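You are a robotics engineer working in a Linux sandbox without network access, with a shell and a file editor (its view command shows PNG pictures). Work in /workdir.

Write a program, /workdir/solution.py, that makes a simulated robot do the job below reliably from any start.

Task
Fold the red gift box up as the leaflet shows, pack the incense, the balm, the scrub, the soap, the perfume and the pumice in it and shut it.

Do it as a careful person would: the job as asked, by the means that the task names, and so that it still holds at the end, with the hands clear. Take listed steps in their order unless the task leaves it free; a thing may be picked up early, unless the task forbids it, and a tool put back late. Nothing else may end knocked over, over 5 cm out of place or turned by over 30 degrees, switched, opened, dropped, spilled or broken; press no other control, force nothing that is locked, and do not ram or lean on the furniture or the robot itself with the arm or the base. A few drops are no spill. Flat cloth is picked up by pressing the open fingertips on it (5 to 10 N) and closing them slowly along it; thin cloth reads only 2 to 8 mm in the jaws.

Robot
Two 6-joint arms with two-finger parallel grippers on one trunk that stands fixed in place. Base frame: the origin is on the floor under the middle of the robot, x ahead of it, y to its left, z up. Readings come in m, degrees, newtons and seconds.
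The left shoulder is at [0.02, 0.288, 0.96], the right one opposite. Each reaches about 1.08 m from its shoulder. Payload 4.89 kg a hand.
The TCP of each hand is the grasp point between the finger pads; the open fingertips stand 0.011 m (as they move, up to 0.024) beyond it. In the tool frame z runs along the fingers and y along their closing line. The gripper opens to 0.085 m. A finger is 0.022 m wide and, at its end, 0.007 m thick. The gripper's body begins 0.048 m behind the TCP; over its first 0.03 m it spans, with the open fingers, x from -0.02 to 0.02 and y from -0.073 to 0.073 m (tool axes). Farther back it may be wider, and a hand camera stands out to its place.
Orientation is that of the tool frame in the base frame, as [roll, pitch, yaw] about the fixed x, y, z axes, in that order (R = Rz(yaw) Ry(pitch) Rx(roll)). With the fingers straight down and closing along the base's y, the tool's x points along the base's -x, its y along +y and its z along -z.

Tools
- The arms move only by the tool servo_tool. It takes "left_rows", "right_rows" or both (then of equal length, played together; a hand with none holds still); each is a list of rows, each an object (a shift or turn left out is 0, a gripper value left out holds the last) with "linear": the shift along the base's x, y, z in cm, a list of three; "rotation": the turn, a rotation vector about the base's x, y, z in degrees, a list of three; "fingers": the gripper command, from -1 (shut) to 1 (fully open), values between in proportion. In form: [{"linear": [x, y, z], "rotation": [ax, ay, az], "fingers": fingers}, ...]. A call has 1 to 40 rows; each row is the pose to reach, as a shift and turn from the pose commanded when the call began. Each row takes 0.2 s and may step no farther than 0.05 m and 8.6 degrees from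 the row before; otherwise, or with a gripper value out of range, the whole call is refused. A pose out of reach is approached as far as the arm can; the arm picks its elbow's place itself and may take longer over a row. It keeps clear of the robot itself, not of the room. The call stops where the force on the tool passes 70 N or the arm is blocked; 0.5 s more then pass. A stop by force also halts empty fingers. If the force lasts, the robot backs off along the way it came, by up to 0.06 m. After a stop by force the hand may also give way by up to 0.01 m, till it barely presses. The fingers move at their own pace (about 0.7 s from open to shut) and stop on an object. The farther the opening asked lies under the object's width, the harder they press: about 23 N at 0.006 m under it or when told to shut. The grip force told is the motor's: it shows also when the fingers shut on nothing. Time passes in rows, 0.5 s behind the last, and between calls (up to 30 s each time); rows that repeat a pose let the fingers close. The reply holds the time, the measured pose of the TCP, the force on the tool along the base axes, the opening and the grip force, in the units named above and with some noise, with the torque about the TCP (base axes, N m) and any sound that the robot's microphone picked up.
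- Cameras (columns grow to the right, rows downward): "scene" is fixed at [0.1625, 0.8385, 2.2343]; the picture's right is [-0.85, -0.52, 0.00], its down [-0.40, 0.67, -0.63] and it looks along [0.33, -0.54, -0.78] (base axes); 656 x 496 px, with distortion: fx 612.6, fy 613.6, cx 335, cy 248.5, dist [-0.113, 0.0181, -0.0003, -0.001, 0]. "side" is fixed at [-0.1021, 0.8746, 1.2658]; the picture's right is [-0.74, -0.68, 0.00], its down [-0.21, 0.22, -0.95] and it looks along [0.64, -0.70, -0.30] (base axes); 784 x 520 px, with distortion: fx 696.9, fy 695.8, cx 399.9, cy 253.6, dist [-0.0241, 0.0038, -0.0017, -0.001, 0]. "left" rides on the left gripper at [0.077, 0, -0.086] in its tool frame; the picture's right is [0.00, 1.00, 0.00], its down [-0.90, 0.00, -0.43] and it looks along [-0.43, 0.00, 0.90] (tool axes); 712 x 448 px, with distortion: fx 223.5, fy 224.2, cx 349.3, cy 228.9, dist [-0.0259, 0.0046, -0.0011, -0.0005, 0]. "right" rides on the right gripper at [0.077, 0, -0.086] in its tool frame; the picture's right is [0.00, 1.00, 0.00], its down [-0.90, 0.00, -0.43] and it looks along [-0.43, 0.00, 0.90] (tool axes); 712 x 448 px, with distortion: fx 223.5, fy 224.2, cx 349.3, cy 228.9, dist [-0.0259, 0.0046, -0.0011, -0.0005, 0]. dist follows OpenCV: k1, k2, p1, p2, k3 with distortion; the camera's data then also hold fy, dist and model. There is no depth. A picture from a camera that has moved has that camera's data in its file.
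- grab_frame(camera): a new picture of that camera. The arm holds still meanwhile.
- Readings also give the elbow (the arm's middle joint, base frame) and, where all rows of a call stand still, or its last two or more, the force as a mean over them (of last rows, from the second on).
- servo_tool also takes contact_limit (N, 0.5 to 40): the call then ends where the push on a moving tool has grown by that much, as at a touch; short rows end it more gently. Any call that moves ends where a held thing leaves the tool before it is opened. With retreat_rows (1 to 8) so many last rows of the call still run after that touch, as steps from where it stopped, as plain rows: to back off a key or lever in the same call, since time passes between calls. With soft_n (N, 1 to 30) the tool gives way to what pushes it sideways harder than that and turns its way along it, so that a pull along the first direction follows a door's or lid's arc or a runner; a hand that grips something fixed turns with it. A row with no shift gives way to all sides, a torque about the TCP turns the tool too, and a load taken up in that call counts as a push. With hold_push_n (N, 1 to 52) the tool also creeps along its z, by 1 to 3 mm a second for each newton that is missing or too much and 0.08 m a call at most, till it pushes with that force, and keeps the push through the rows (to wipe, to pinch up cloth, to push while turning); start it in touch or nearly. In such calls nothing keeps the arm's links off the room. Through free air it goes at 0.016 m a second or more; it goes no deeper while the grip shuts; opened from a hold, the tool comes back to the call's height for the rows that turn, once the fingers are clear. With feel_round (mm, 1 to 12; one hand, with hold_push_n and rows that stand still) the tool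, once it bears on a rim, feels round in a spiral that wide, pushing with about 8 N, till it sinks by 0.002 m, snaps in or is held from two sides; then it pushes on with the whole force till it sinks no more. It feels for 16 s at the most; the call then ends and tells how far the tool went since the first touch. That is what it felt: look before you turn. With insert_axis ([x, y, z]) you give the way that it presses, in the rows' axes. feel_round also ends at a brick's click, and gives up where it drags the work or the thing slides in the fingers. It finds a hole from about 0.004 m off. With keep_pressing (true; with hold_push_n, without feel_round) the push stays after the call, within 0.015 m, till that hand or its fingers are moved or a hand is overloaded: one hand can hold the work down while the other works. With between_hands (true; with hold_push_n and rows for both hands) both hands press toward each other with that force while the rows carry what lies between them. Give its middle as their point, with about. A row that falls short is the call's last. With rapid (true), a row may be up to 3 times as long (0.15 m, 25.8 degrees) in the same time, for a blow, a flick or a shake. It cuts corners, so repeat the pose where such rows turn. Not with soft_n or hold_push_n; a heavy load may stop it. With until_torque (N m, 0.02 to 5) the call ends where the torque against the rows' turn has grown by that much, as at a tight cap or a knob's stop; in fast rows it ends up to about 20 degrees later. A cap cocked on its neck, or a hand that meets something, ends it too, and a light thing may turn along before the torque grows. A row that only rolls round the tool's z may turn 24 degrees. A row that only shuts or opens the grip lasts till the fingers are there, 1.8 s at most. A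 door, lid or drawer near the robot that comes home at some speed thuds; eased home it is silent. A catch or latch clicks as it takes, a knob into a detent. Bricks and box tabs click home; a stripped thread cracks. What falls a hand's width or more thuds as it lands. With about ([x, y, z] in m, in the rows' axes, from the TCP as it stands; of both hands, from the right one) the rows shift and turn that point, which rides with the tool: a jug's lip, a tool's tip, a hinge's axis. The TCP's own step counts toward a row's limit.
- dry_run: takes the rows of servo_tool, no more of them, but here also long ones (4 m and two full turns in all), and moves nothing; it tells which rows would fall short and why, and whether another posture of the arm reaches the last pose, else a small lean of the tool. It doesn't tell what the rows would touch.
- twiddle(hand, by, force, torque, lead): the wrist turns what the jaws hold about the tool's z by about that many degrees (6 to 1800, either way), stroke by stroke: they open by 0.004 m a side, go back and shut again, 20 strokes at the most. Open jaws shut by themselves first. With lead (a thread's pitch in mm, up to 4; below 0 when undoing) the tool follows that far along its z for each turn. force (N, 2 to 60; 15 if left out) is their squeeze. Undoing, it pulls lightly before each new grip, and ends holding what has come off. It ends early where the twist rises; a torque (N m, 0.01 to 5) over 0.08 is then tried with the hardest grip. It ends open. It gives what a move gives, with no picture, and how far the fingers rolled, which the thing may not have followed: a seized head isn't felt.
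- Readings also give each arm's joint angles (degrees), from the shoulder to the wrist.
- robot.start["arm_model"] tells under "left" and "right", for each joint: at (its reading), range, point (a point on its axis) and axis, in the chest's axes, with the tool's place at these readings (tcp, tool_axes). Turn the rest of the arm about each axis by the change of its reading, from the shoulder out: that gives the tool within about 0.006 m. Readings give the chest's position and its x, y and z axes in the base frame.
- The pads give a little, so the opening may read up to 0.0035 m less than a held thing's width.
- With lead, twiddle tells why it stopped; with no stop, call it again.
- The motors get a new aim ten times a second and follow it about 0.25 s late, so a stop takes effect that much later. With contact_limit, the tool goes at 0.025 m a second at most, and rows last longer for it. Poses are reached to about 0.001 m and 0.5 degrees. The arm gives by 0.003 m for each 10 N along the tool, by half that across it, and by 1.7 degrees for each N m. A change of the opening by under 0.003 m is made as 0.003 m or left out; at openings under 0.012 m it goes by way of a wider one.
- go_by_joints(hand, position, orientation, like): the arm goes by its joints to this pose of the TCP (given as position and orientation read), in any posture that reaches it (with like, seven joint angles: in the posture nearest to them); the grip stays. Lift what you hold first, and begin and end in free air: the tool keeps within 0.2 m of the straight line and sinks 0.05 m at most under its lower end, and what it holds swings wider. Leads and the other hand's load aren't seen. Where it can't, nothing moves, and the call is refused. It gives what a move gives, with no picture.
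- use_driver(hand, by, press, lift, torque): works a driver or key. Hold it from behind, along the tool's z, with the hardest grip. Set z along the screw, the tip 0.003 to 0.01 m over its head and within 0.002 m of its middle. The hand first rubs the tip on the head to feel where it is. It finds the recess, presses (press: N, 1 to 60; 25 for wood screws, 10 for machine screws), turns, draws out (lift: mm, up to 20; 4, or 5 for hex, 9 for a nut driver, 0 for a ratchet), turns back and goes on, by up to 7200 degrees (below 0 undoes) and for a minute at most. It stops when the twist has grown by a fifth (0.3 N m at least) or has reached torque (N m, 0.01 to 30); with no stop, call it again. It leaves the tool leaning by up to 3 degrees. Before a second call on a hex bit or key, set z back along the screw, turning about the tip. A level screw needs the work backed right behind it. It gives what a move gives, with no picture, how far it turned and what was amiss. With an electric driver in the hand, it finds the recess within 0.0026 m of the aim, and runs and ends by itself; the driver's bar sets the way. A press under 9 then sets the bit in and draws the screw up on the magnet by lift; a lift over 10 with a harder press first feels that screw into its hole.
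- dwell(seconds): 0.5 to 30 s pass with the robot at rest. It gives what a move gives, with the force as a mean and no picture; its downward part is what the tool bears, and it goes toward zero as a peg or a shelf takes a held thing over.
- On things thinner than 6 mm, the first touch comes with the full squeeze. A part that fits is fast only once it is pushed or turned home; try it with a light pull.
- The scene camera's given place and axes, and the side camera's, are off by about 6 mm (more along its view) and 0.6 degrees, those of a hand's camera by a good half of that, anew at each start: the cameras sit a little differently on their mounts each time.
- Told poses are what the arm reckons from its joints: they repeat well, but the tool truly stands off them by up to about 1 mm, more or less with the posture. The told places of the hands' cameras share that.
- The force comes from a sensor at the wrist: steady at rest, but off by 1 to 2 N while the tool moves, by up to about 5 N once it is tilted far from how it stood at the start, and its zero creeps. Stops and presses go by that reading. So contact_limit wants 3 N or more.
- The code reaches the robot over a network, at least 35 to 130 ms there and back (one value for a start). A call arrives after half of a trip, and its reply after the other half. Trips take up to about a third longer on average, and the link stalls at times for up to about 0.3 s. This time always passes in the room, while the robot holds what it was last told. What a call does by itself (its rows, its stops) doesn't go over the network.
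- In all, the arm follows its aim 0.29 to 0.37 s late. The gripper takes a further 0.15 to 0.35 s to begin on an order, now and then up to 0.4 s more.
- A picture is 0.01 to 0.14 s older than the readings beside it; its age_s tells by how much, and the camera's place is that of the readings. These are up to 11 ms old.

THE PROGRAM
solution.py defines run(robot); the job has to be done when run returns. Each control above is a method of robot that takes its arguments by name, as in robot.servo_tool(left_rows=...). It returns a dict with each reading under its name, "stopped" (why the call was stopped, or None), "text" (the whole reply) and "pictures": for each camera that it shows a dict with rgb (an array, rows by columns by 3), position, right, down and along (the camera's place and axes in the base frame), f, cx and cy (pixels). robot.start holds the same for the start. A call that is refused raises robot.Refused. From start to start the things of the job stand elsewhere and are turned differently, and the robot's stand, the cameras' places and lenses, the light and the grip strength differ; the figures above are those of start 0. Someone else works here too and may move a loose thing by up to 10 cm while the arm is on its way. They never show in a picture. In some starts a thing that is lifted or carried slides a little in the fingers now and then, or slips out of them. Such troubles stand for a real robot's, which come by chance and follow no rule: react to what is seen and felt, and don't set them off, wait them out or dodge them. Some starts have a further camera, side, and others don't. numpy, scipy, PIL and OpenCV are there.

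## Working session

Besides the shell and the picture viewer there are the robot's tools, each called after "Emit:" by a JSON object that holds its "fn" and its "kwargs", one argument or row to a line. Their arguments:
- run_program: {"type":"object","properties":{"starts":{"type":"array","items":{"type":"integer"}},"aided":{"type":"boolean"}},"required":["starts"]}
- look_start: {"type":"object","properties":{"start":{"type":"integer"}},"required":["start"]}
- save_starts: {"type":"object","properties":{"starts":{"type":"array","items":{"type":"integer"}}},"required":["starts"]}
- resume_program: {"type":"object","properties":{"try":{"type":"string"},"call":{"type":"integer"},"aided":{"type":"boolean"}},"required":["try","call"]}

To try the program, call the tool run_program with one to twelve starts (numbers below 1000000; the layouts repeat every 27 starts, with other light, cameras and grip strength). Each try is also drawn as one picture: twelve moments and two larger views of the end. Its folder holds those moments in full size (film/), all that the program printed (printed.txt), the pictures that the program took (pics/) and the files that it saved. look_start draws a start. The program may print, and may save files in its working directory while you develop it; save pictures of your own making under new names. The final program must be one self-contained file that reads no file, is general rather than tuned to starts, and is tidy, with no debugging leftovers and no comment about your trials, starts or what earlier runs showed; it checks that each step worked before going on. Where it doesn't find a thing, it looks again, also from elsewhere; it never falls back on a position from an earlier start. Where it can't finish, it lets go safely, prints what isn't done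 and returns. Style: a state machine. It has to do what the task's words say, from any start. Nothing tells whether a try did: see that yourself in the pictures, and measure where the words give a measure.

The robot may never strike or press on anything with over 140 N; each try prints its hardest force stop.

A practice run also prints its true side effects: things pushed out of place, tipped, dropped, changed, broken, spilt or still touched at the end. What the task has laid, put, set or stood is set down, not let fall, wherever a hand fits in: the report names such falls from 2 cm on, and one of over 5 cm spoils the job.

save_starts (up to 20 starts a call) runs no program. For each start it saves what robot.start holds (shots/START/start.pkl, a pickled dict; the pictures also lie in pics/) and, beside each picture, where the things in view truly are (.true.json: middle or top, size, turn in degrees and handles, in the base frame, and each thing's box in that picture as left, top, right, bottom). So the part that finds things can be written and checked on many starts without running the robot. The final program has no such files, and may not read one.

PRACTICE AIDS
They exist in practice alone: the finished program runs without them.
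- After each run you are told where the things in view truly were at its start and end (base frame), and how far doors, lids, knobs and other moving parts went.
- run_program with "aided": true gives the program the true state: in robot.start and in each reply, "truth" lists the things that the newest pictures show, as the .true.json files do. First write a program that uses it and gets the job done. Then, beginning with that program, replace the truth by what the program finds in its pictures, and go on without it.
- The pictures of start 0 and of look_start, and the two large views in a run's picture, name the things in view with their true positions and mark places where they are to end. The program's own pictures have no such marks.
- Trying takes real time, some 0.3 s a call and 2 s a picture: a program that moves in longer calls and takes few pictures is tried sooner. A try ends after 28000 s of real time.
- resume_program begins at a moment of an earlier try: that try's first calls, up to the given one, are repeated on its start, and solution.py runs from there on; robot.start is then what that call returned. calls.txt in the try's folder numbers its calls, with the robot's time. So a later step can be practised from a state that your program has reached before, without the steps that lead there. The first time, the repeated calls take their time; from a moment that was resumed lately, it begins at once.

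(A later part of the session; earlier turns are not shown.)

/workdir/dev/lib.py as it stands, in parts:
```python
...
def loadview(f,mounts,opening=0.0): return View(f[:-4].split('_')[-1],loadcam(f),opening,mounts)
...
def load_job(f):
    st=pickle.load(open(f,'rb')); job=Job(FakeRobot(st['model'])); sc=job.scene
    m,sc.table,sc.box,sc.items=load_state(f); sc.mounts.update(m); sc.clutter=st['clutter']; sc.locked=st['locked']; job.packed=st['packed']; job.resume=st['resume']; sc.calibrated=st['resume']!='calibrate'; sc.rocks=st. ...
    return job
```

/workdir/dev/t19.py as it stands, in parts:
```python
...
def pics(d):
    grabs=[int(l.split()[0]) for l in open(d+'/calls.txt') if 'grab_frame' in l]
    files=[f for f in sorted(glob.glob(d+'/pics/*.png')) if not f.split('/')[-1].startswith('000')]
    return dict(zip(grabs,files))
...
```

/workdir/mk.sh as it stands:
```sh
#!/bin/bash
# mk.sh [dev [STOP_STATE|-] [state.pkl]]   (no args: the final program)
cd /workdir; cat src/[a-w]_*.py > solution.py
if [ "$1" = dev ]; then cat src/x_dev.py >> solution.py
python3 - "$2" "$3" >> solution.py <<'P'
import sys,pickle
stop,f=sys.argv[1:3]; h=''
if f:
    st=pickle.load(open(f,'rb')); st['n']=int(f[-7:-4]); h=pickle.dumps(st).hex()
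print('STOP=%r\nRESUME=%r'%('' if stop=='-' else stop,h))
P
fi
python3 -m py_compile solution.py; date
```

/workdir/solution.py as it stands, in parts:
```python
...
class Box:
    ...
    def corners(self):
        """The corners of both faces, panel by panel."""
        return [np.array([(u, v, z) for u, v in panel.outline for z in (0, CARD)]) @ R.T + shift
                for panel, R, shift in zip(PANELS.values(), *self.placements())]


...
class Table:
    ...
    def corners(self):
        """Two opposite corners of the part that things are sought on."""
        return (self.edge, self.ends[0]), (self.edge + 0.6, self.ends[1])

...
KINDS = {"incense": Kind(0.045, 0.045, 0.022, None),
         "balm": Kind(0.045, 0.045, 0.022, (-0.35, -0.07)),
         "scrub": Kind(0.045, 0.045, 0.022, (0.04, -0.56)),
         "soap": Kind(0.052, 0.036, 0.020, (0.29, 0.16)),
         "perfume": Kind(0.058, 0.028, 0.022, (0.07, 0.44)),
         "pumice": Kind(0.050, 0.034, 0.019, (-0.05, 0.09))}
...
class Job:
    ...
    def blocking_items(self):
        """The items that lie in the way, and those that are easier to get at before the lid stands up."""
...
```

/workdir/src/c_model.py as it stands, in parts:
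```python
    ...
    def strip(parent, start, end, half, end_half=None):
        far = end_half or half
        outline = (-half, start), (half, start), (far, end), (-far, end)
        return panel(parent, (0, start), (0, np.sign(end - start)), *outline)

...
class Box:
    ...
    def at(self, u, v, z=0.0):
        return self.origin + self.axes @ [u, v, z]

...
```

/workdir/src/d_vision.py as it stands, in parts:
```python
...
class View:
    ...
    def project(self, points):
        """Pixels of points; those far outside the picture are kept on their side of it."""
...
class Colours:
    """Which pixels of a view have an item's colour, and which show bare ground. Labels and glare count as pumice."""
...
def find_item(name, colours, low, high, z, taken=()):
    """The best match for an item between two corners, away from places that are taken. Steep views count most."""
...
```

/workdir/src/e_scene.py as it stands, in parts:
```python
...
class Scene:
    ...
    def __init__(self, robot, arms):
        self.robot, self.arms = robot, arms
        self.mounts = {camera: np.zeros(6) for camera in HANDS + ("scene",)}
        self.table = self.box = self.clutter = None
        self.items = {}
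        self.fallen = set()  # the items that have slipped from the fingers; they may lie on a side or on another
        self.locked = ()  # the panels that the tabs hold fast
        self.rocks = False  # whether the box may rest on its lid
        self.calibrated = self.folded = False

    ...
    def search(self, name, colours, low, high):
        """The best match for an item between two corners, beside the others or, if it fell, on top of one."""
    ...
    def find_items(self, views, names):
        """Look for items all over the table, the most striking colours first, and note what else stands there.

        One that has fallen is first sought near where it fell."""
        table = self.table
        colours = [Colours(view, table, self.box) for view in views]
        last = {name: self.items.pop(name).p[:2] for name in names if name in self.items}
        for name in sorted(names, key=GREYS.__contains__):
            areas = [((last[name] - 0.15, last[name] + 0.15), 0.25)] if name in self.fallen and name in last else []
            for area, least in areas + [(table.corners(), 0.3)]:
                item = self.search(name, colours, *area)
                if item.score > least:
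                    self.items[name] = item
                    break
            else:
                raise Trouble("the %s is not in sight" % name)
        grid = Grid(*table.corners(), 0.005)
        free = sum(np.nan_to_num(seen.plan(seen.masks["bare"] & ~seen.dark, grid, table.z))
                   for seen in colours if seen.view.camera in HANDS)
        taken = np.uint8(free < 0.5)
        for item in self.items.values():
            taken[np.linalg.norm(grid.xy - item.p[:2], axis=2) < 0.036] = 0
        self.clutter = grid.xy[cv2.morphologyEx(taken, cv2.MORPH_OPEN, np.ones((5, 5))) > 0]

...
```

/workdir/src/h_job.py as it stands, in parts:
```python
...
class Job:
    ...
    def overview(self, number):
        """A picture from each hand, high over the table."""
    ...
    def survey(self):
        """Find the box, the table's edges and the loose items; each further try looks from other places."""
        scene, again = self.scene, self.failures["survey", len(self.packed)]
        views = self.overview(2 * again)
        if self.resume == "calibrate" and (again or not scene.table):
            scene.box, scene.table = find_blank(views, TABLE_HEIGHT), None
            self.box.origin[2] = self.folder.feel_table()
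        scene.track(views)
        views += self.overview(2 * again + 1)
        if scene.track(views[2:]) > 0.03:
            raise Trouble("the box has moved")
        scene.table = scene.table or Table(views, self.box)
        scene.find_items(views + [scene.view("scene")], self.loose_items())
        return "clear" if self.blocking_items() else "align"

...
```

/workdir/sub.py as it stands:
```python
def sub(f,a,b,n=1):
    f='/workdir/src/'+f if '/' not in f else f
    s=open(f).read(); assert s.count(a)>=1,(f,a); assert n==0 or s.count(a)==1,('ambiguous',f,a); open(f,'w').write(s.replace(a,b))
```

Emit:
{"fn": "resume_program", "kwargs": {
  "try": "052_start133",
  "call": 361,
  "aided": true
}}

```text
start 133: the program ran to its end; ended at 1749 s after 414 calls; force stops 0; side effects: gift perfume was dropped, not set down; gift incense was dropped, not set down; gift balm was dropped, not set down; incense was let fall 5 cm into its place; balm was let fall 6 cm into its place; perfume was let fall 11 cm into its place; picture: runs/054_start133/film.png
truly, at the start (base frame, m): red gift box middle [0.815, -0.097, 0.741], turned 153.0 degrees; incense middle [0.734, 0.22, 0.751], turned 165.0 degrees; red gift box inside top [0.814, -0.099, 0.743], turned 153.0 degrees; balm middle [0.943, 0.264, 0.751], turned -53.0 degrees; scrub middle [0.929, 0.174, 0.751], turned -58.0 degrees; soap middle [0.99, -0.26, 0.75], turned 109.0 degrees; perfume middle [0.717, -0.54, 0.751], turned 100.0 degrees; pumice middle [0.895, -0.466, 0.749], turned 67.0 degrees; red gift box right lid wing middle [0.617, -0.234, 0.741], turned to 0.0 degrees (shut 90.0, open 0.0); red gift box lid flap middle [0.679, -0.369, 0.741], turned to 0.0 degrees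 (shut 90.0, open 0.0); red gift box lid middle [0.722, -0.283, 0.741], turned to 0.0 degrees (shut 90.0, open 0.0); red gift box right back ear middle [0.655, -0.135, 0.741], turned to 0.0 degrees (shut 90.0, open 0.0); red gift box back wall middle [0.767, -0.192, 0.741], turned to -0.0 degrees (shut 90.0, open 0.0); red gift box left lid wing middle [0.824, -0.337, 0.741], turned to 0.0 degrees (shut 90.0, open 0.0); red gift box right front ear middle [0.75, 0.055, 0.741], turned to -0.0 degrees (shut 90.0, open 0.0); red gift box right side middle [0.702, -0.041, 0.741], turned to 0.0 degrees (shut 90.0, open 0.0)
truly, at the end (base frame, m): red gift box middle [0.757, 0.045, 0.741], turned 180.0 degrees; incense middle [0.737, 0.099, 0.765], turned -179.0 degrees; red gift box inside top [0.757, 0.043, 0.743], turned 180.0 degrees; balm middle [0.772, 0.037, 0.754], turned 143.0 degrees; scrub middle [0.692, 0.022, 0.754], turned 131.0 degrees; soap middle [0.725, 0.042, 0.761], turned 88.0 degrees; perfume middle [0.751, -0.008, 0.754], turned -21.0 degrees; red gift box wall top middle [0.758, 0.123, 0.791], turned to 90.5 degrees (shut 90.0, open 0.0); red gift box front wall middle [0.758, 0.126, 0.766], turned to 89.4 degrees (shut 90.0, open 0.0); red gift box lid flap middle [0.758, 0.115, 0.77], turned to 86.9 degrees (shut 90.0, open 0.0); red gift box inner wall middle [0.758, 0.119, 0.766], turned to 88.7 degrees (shut 90.0, open 0.0)
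truly, parts that move: red gift box right lid wing turns from 90 (shut) to 0 (open) degrees: 0 at the start, 0 to 90.9 on the way, 90.1 at the end; red gift box lid flap turns from 90 (shut) to 0 (open) degrees: 0 at the start, 0 to 105.9 on the way, 86.9 at the end; red gift box lid turns from 90 (shut) to 0 (open) degrees: 0 at the start, -0.9 to 92.7 on the way, 92.7 at the end; red gift box right back ear turns from 90 (shut) to 0 (open) degrees: 0 at the start, 0 to 90 on the way, 89.4 at the end; red gift box back wall turns from 90 (shut) to 0 (open) degrees: -0 at the start, -0 to 90.5 on the way, 87.4 at the end; red gift box left lid wing turns from 90 (shut) to 0 (open) degrees: 0 at the start, 0 to 91.4 on the way, 90.7 at the end; red gift box right front ear turns from 90 (shut) to 0 (open) degrees: -0 at the start, -0 to 90.6 on the way, 89.6 at the end; red gift box right side turns from 90 (shut) to 0 (open) degrees: 0 at the start, 0 to 89.5 on the way, 89.4 at the end
Trouble in packing the six things: emulated slip
Trouble in finding the box and the six things: the incense is not in sight
Trouble in finding the box and the six things: the incense is not in sight
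Trouble in finding the box and the six things: the incense is not in sight
Trouble in finding the box and the six things: the incense is not in sight
Not done: packing the six things; checking that nothing is left out; shutting the lid. Packed: nothing.
Trouble in packing the six things: emulated slip
Trouble in packing the six things: emulated slip
Trouble in packing the six things: emulated slip
Trouble in packing the six things: the soap came down on something
Trouble in packing the six things: the soap came down on something
Trouble in packing the six things: the soap came down on something
Trouble in packing the six things: emulated slip
Trouble in packing the six things: a finger came down on something at the perfume
Trouble in packing the six things: a finger came down on something at the perfume
Trouble in packing the six things: a finger came down on something at the perfume
Trouble in packing the six things: emulated slip
Trouble in packing the six things: the pumice is not between the fingers
Trouble in packing the six things: the pumice is not between the fingers
Trouble in packing the six things: the pumice is not between the fingers
Done: the box is folded, packed and shut.
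```

```bash
cd /workdir && grep -E "DROP|FELL|GAVE|sight (soap|perfume|pumice)|slot|set soap|set pum" runs/054_start133/log.txt | cut -c1-200 | awk '!s[substr($0,12,50)]++' | head -40; grep -A6 " items " runs/054_start133/log.txt | grep pumice | tail -4; grep -E "pumice\[" runs/054_start133/log.txt | tail -3 | cut -c1-170; ls runs/054_start133/film | tr '\n' ' '
```

```text
 366   856 slot (array([-0.055,  0.022,  0.003]), -180) 0.1s
 372   871 DROP incense uvz [-0.03  -0.064  0.081] rows 27 left 11
 375   875 FELL [-0.027 -0.055  0.025] tilt 84 [0.735, 0.795]
 405   938 GAVE UP incense {'name': 'incense', 'centre': [0.78, 0.095, 0.765], 'size': [0.045, 0.045, 0.022], 'yaw': 19.0, 'tilt': 84, 'foot_top_z': [0.735, 0.795]}
 417   972 slot (array([0.   , 0.03 , 0.003]), -181) 0.1s
 423   988 DROP balm uvz [-0.017  0.006  0.074] rows 27 left 4
 426   993 FELL [-0.017  0.006  0.014] tilt 0 [0.743, 0.765]
 445  1038 slot (array([0.055, 0.022, 0.003]), -180) 0.1s
 451  1052 DROP scrub uvz [-0.032 -0.039  0.082] rows 27 left 11
 454  1057 FELL [-0.08  -0.008  0.026] tilt 46 [0.736, 0.796]
 468  1090 slot (array([0.055, 0.022, 0.003]), -181) 0.1s
 486  1130 sight soap [ 0.978 -0.262  0.74 ] 48 s0.84 err [-1. -1.] 0 uv [-0.227  0.298  0.   ] 0.8s
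 486  1130 slot (array([ 0.031, -0.034,  0.003]), -271) 0.1s
 492  1144 DROP soap uvz [-0.001  0.005  0.078] rows 15 left 3
 495  1148 FELL [0.    0.007 0.035] tilt 0 [0.765, 0.785]
 509  1181 sight soap [0.756 0.036 0.765] 82 s0.79 err [0. 3.] -0 uv [-0.001  0.004  0.025] 1.1s
 522  1206 set soap {'name': 'soap', 'centre': [0.756, 0.033, 0.775], 'size': [0.052, 0.036, 0.02], 'yaw': 83.0, 'tilt': 0, 'foot_top_z': [0.765, 0.785]}
 535  1234 sight soap [0.756 0.036 0.765] 82 s0.78 err [0. 3.] -0 uv [0.001 0.004 0.025] 1.1s
 561  1286 sight soap [0.756 0.036 0.765] 82 s0.77 err [-0.  3.] 0 uv [0.001 0.004 0.025] 1.1s
 574  1312 set soap {'name': 'soap', 'centre': [0.755, 0.032, 0.775], 'size': [0.052, 0.036, 0.02], 'yaw': 83.0, 'tilt': 0, 'foot_top_z': [0.765, 0.785]}
 590  1343 sight perfume [ 0.716 -0.54   0.74 ] 99 s0.68 err [-1.  0.] -1 uv [0.033 0.58  0.   ] 0.6s
 590  1343 slot (array([ 0.055, -0.028,  0.003]), -1) 0.1s
 597  1361 DROP perfume uvz [0.052 0.103 0.125] rows 37 left 9
 600  1365 FELL [0.006 0.055 0.014] tilt 0 [0.743, 0.765]
 614  1393 sight perfume [ 0.749 -0.015  0.743] 159 s0.77 err [0. 0.] -1 uv [0.007 0.054 0.003] 1.2s
 629  1431 sight perfume [ 0.749 -0.014  0.743] 159 s0.79 err [-0.  1.] -1 uv [0.007 0.054 0.003] 1.1s
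 644  1470 sight perfume [ 0.749 -0.014  0.743] 159 s0.78 err [-0.  1.] -1 uv [0.007 0.054 0.003] 1.4s
 662  1510 sight pumice [ 0.895 -0.465  0.74 ] 64 s0.81 err [-0.  1.] -2 uv [-0.148  0.502  0.   ] 0.8s
 662  1510 slot (array([ 0.049, -0.034,  0.003]), -271) 0.1s
 668  1526 DROP pumice uvz [0.021 0.043 0.079] rows 19 left 4
 671  1530 FELL [0.033 0.069 0.032] tilt 25 [0.752, 0.793]
 685  1555 sight pumice [ 0.723 -0.022  0.765] 156 s0.60 err [1. 6.] 26 uv [0.032 0.063 0.025] 1.3s
 687  1558 sight pumice [ 0.724 -0.023  0.765] 154 s0.61 err [2. 5.] 24 uv [0.032 0.064 0.025] 1.3s
 705  1594 sight pumice [ 0.723 -0.021  0.765] 153 s0.61 err [2. 6.] 23 uv [0.034 0.061 0.025] 1.3s
 707  1598 sight pumice [ 0.724 -0.023  0.765] 156 s0.62 err [3. 4.] 26 uv [0.033 0.063 0.025] 1.3s
 725  1634 sight pumice [ 0.722 -0.021  0.765] 156 s0.61 err [1. 6.] 26 uv [0.033 0.062 0.025] 1.2s
           pumice [ 0.721 -0.029  0.765] 124 s0.58 err [-1. -1.] -6
           pumice [ 0.721 -0.028  0.765] 126 s0.57 err [-0. -1.] -4
           pumice [ 0.721 -0.028  0.765] 126 s0.58 err [-0. -1.] -4
           pumice [ 0.725 -0.025  0.765] 170 s0.57 err [3. 3.] 34
 669  1527   . grip<_set r F[ 0. -1. -1.] w45.6 rbe=83 soap[0.724, 0.034, 0.761] pumice[0.722, -0.028, 0.772] 
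 754  1705   . swing_lid<shut r F[-1. -0.  2.] w0.0 bw=90 lid=59 soap[0.724, 0.037, 0.761] pumice[0.708, -0.027, 0.76] 
 769  1737   . tuck<shut l F[-1.  1.  0.] w34.1 box[0.757, 0.045, 0.741] 180.0 t0 flap=95 incense[0.737, 0.099, 0.765] balm[0.772, 0.037, 0.754] scrub[0.692, 0.022, 0.754
00_848s.png 01_891s.png 02_923s.png 03_1007s.png 04_1069s.png 05_1132s.png 06_1218s.png 07_1324s.png 08_1418s.png 09_1546s.png 10_1625s.png 11_1749s.png 
```

```bash
cd /workdir/dev && cat > t25.py <<'E'
from lib import *
d='/workdir/runs/054_start133'
G=[int(l.split()[0]) for l in open(d+'/calls.txt') if 'grab_frame' in l and int(l.split()[0])>361]; L=sorted(glob.glob(d+'/pics/*.png'),key=lambda f:int(f.split('/')[-1].split('_')[0]))[1:]; F=dict(zip(G,L)); print(len(G),len(L))
job=load_job('/workdir/runs/052_start133/state_361.pkl'); sc=job.scene; sc.fallen={'incense'}
N=[k for k in F if 'scene' in F[k]][:4]
for n in N:
    ks=[k for k in sorted(F) if k<=n][-5:]; views=[loadview(F[k],sc.mounts) for k in ks]; col=[Colours(v,sc.table,sc.box) for v in views]
    it=sc.search('incense',col,np.array([.63,-.05]),np.array([.93,.25])); print(n,it.p.round(3),'%.2f'%it.score)
    if n==N[0]:
        ims=[]
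        for v,c in zip(views[:4],col):
            x,y=np.int32(v.project(np.array([.76,.06,.76]))); s=(slice(max(y-70,0),max(y-70,0)+140),slice(max(x-70,0),max(x-70,0)+140))
            a=np.uint8(v.rgb.clip(0,255))[s][:,:,::-1]; m=np.dstack([np.uint8(c.masks['incense'][s])*255]*3); ims.append(cv2.resize(np.vstack([a,m]),(240,480)))
        cv2.imwrite('/tmp/v.png',np.hstack(ims))
E
python3 t25.py
```

```text
162 162
384 [0.781 0.094 0.743] 0.20
391 [0.782 0.092 0.743] 0.18
398 [0.781 0.093 0.743] 0.20
405 [0.78  0.092 0.743] 0.18
```

View /tmp/v.png

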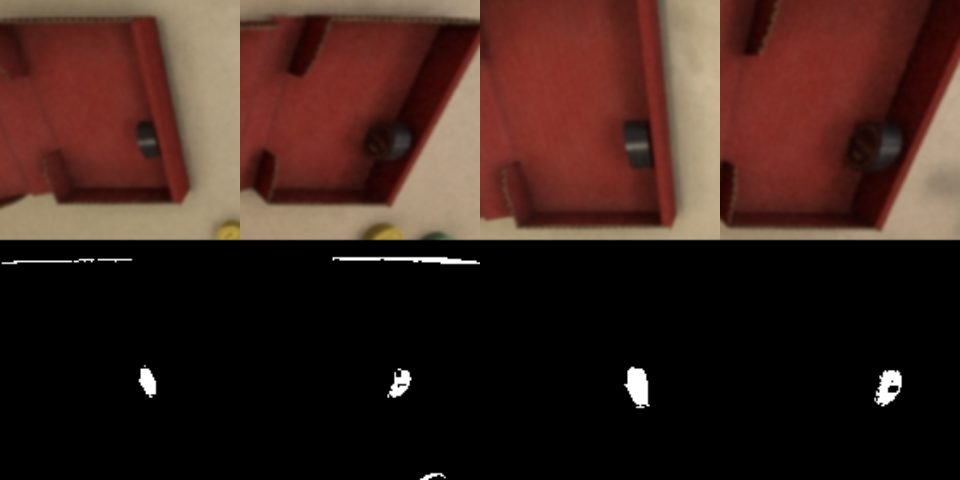

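```bash
cd /workdir && python3 - <<'E'
from sub import sub
sub('e_scene.py','''            areas = [((last[name] - 0.15, last[name] + 0.15), 0.25)] if name in self.fallen and name in last else []
            for area, least in areas + [(table.corners(), 0.3)]:
''','''            looks = [(table.corners(), 0.3)]
            if name in self.fallen and name in last:
                near = last[name] - 0.15, last[name] + 0.15
                looks = [(near, 0.3), *looks, (near, 0.12)]
            for area, least in looks:
''')
sub('e_scene.py','''        One that has fallen is first sought near where it fell."""''','''        One that has fallen is sought near where it fell: first as it should look, and last as it may have landed."""''')
E
./mk.sh && awk 'length>120' solution.py; cp -r src bak/src11; sed -n '/^    def search/,/^    def obstacles/p' solution.py; cd dev; cat > t26.py <<'E'
exec(open('t25.py').read().split("N=[")[0])
ks=[k for k in sorted(F) if k<=384][-5:]; views=[loadview(F[k],sc.mounts) for k in ks]
sc.items['incense']=sc.items['incense']._replace(p=np.array([.78,.1,.74])); sc.find_items(views,list(KINDS)); print({k:(i.p.round(3).tolist(),round(float(i.score),2)) for k,i in sc.items.items()}); print(job.blocking_items())
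E
python3 t26.py
```

```text
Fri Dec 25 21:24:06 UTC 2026
    def search(self, name, colours, low, high):
        """The best match for an item between two corners, beside the others or, if it fell, on top of one."""
        others = [other for other in self.items.values() if other.name != name]
        level = self.level(np.r_[np.add(low, high) / 2, 0])
        item = find_item(name, colours, low, high, level, [other.p for other in others])
        found = [item._replace(p=np.append(item.p[:2], self.level(item.p)))]
        for other in others if name in self.fallen else ():
            if self.box.covers(other.p) and not {name, other.name} <= set(GREYS):
                top = other.p[2] + KINDS[other.name].height
                found.append(find_item(name, colours, other.p[:2] - 0.022, other.p[:2] + 0.022, top))
        return max(found, key=lambda match: match.score)

    def find_items(self, views, names):
        """Look for items all over the table, the most striking colours first, and note what else stands there.

        One that has fallen is sought near where it fell: first as it should look, and last as it may have landed."""
        table = self.table
        colours = [Colours(view, table, self.box) for view in views]
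        last = {name: self.items.pop(name).p[:2] for name in names if name in self.items}
        for name in sorted(names, key=GREYS.__contains__):
            looks = [(table.corners(), 0.3)]
            if name in self.fallen and name in last:
                near = last[name] - 0.15, last[name] + 0.15
                looks = [(near, 0.3), *looks, (near, 0.12)]
            for area, least in looks:
                item = self.search(name, colours, *area)
                if item.score > least:
                    self.items[name] = item
                    break
            else:
                raise Trouble("the %s is not in sight" % name)
        grid = Grid(*table.corners(), 0.005)
        free = sum(np.nan_to_num(seen.plan(seen.masks["bare"] & ~seen.dark, grid, table.z))
                   for seen in colours if seen.view.camera in HANDS)
        taken = np.uint8(free < 0.5)
        for item in self.items.values():
            taken[np.linalg.norm(grid.xy - item.p[:2], axis=2) < 0.036] = 0
        self.clutter = grid.xy[cv2.morphologyEx(taken, cv2.MORPH_OPEN, np.ones((5, 5))) > 0]

    def sight(self, hand, name):
        """Find an item again with the camera of the hand that hovers over it; None if it isn't there."""
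        item, colours = self.items[name], Colours(self.view(hand), self.table, self.box)
        for reach, least in ((0.03, 0.55), (0.13, 0.25 if name in self.fallen else 0.45)):
            found = self.search(name, [colours], item.p[:2] - reach, item.p[:2] + reach)
            if found.score > least:
                self.items[name] = found
                return found
        return None

    def strays(self, views):
        """The items that are plainly seen outside the box."""
        colours = [Colours(view, self.table, self.box) for view in views]
        found = [self.search(name, colours, *self.table.corners()) for name in KINDS]
        return [item.name for item in found if item.score > 0.55 and not self.box.covers(item.p)]

    def obstacles(self, without, box):
162 162
{'balm': ([0.944, 0.265, 0.74], 0.88), 'scrub': ([0.93, 0.174, 0.74], 0.73), 'soap': ([0.978, -0.261, 0.74], 0.6), 'perfume': ([0.715, -0.539, 0.74], 0.7), 'incense': ([0.781, 0.094, 0.743], 0.2), 'pumice': ([0.893, -0.466, 0.74], 0.83)}
[]
```

```bash
cd /workdir/dev && cat > t27.py <<'E'
from lib import *
from t19 import pics
from multiprocessing import Pool
def one(d):
    F=pics(d); S=[f for f in sorted(glob.glob(d+'/state_*.pkl')) if pickle.load(open(f,'rb'))['state']=='shut']
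    if not S: return d,None
    job=load_job(S[0]); n=int(S[0][-7:-4]); sc=job.scene; views=[loadview(F[k],sc.mounts) for k in sorted(F) if k>n][:2]
    table=sc.table; colours=[Colours(v,table,sc.box) for v in views]; o=[]
    for name in KINDS:
        p=sc.items[name].p[:2]; a=find_item(name,colours,p-.01,p+.01,table.z,[i.p for i in sc.items.values() if i.name!=name])
        b=find_item(name,colours,*table.corners(),table.z,[sc.box.at(u,v) for u in np.arange(-.09,.1,.03) for v in np.arange(-.075,.08,.03)])
        o.append((a.score,b.score,*b.p[:2]))
    return d,np.array(o)
if __name__=='__main__':
    with Pool(4) as p: R=[r for r in p.imap(one,sorted(glob.glob('/workdir/runs/04[4569]_*'))) if r[1] is not None]
    A=np.array([r[1] for r in R]); print(len(A))
    for i,n in enumerate(KINDS):
        k=np.argsort(-A[:,i,1])[:5]; print(n,'in min %.2f med %.2f'%(A[:,i,0].min(),np.median(A[:,i,0])),'out top',[(R[j][0][-11:].strip('/s'),A[j,i].round(2).tolist()) for j in k if A[j,i,1]>0.25])
E
time python3 t27.py
```

```text
35
incense in min 0.70 med 0.76 out top [('046_start18', [0.86, 0.34, 0.66, 0.51]), ('049_start18', [0.73, 0.34, 0.66, 0.51]), ('046_start5', [0.77, 0.3, 0.65, 0.51]), ('046_start13', [0.76, 0.26, 1.05, -0.32]), ('049_start3', [0.77, 0.26, 1.05, -0.31])]
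balm in min 0.44 med 0.63 out top []
scrub in min 0.37 med 0.43 out top []
soap in min 0.61 med 0.70 out top []
perfume in min 0.59 med 0.67 out top []
pumice in min 0.69 med 0.73 out top [('044_start1', [0.73, 0.55, 0.65, 0.6]), ('045_start11', [0.73, 0.49, 1.2, -0.56]), ('044_start0', [0.75, 0.48, 1.22, -0.65]), ('045_start23', [0.77, 0.47, 1.21, 0.09]), ('049_start23', [0.77, 0.46, 1.19, -0.56])]
real	2m18.239s
user	4m12.078s
sys	0m16.545s
```

```bash
cd /workdir && for n in incense balm scrub soap perfume pumice; do echo -n "$n: "; cat runs/04[4569]_*/log.txt runs/052*/log.txt | grep -E "^ +$n \[" | sed -E 's/.* s([0-9.]+) .*/\1/' | sort -n | awk '{a[NR]=$1} END{print NR, a[1],a[2],a[3],a[4],a[5],a[6], "med",a[int(NR/2)]}'; done; grep -E "^ +pumice \[.* s0\.[0-6][0-6]" runs/04[4569]_*/log.txt | cut -c6-110 | sort -u | head -12
```

```text
incense: 134 0.34 0.36 0.38 0.40 0.44 0.46 med 0.81
balm: 134 0.59 0.59 0.61 0.61 0.62 0.62 med 0.85
scrub: 134 0.53 0.54 0.56 0.57 0.57 0.58 med 0.73
soap: 134 0.45 0.46 0.49 0.51 0.57 0.58 med 0.73
perfume: 134 0.34 0.38 0.41 0.41 0.43 0.44 med 0.59
pumice: 134 0.67 0.67 0.67 0.67 0.71 0.71 med 0.79
```

```bash
cd /workdir && grep -E "^ +(incense|perfume|soap) \[.* s0\.(3|4[0-4])" runs/04[4569]_*/log.txt runs/052*/log.txt | cut -c6-120 | sed 's/\/log.txt: */ /' | sort -u | head -24; cat runs/04[4569]_*/log.txt | grep -E " sight [a-z]" | awk '{for(i=1;i<=NF;i++) if($i ~ /^s0\./) print $4, substr($i,2)}' | sort | awk '{n[$1]++; if(n[$1]<=4) s[$1]=s[$1]" "$2} END{for(k in s) print k,n[k],s[k]}'
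```

```text
044_start1 perfume [ 0.988 -0.294  0.741] 164 s0.44 err [-5.  0.] -2 
045_start16 incense [0.7   0.212 0.741] 0 s0.38 err [-0.  3.] 0 
045_start6 perfume [ 0.823 -0.385  0.74 ] 66 s0.43 err [ 0. -1.] -1 
045_start6 perfume [ 0.872 -0.358  0.74 ] 68 s0.34 err [ 0. -0.] 0 
045_start8 incense [0.662 0.143 0.741] 0 s0.36 err [-0.  0.] 0 
045_start8 perfume [ 0.706 -0.437  0.741] 171 s0.38 err [-4.  1.] 0 
045_start8 perfume [ 0.709 -0.441  0.741] 171 s0.41 err [-1. -3.] 0 
045_start8 perfume [ 0.71  -0.441  0.741] 171 s0.41 err [-0. -3.] 0 
046_start12 incense [0.67  0.267 0.74 ] 0 s0.40 err [ 3. -0.] 0 
046_start15 incense [0.651 0.286 0.741] 0 s0.34 err [-1. -9.] 0 
049_start12 incense [0.67  0.267 0.74 ] 0 s0.44 err [ 3. -0.] 0 
perfume 84  0.60 0.62 0.62 0.63
balm 84  0.55 0.71 0.73 0.73
scrub 89  0.52 0.61 0.71 0.73
pumice 91  0.72 0.72 0.73 0.73
incense 92  0.50 0.61 0.66 0.74
soap 85  0.64 0.67 0.68 0.69
```

```bash
cd /workdir && python3 - <<'E'
from sub import sub
sub('e_scene.py','''        for reach, least in ((0.03, 0.55), (0.13, 0.25 if name in self.fallen else 0.45)):
            found = self.search(name, [colours], item.p[:2] - reach, item.p[:2] + reach)
            if found.score > least:
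                self.items[name] = found
                return found
        return None
''','''        for reach, least in ((0.03, 0.55), (0.13, 0.25 if name in self.fallen | self.missed else 0.45)):
            found = self.search(name, [colours], item.p[:2] - reach, item.p[:2] + reach)
            if found.score > least:
                self.items[name] = found
                return found
        self.missed.add(name)
        return None
''')
sub('e_scene.py','''        self.locked = ()  #''','''        self.missed = set()  # the items that a close look has failed to make out
        self.locked = ()  #''')
sub('h_job.py','''        scene, again = self.scene, self.failures["survey", len(self.packed)]
        views = self.overview(2 * again)
''','''        scene, count = self.scene, len(self.packed)
        again = self.failures["survey", count]
        first = 2 * (again + (self.failures["clear", count] + self.failures["pack", count]) // 2)
        views = self.overview(first)
''')
sub('h_job.py','''self.overview(2 * again + 1)''','''self.overview(first + 1)''')
sub('h_job.py','''the loose items; each further try looks from other places."""''','''the loose items; further tries look from other places."""''')
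E
./mk.sh && awk 'length>120' solution.py; cp -r src bak/src12; cp solution.py bak/solution_055.py
```

```text
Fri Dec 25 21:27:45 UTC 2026
```

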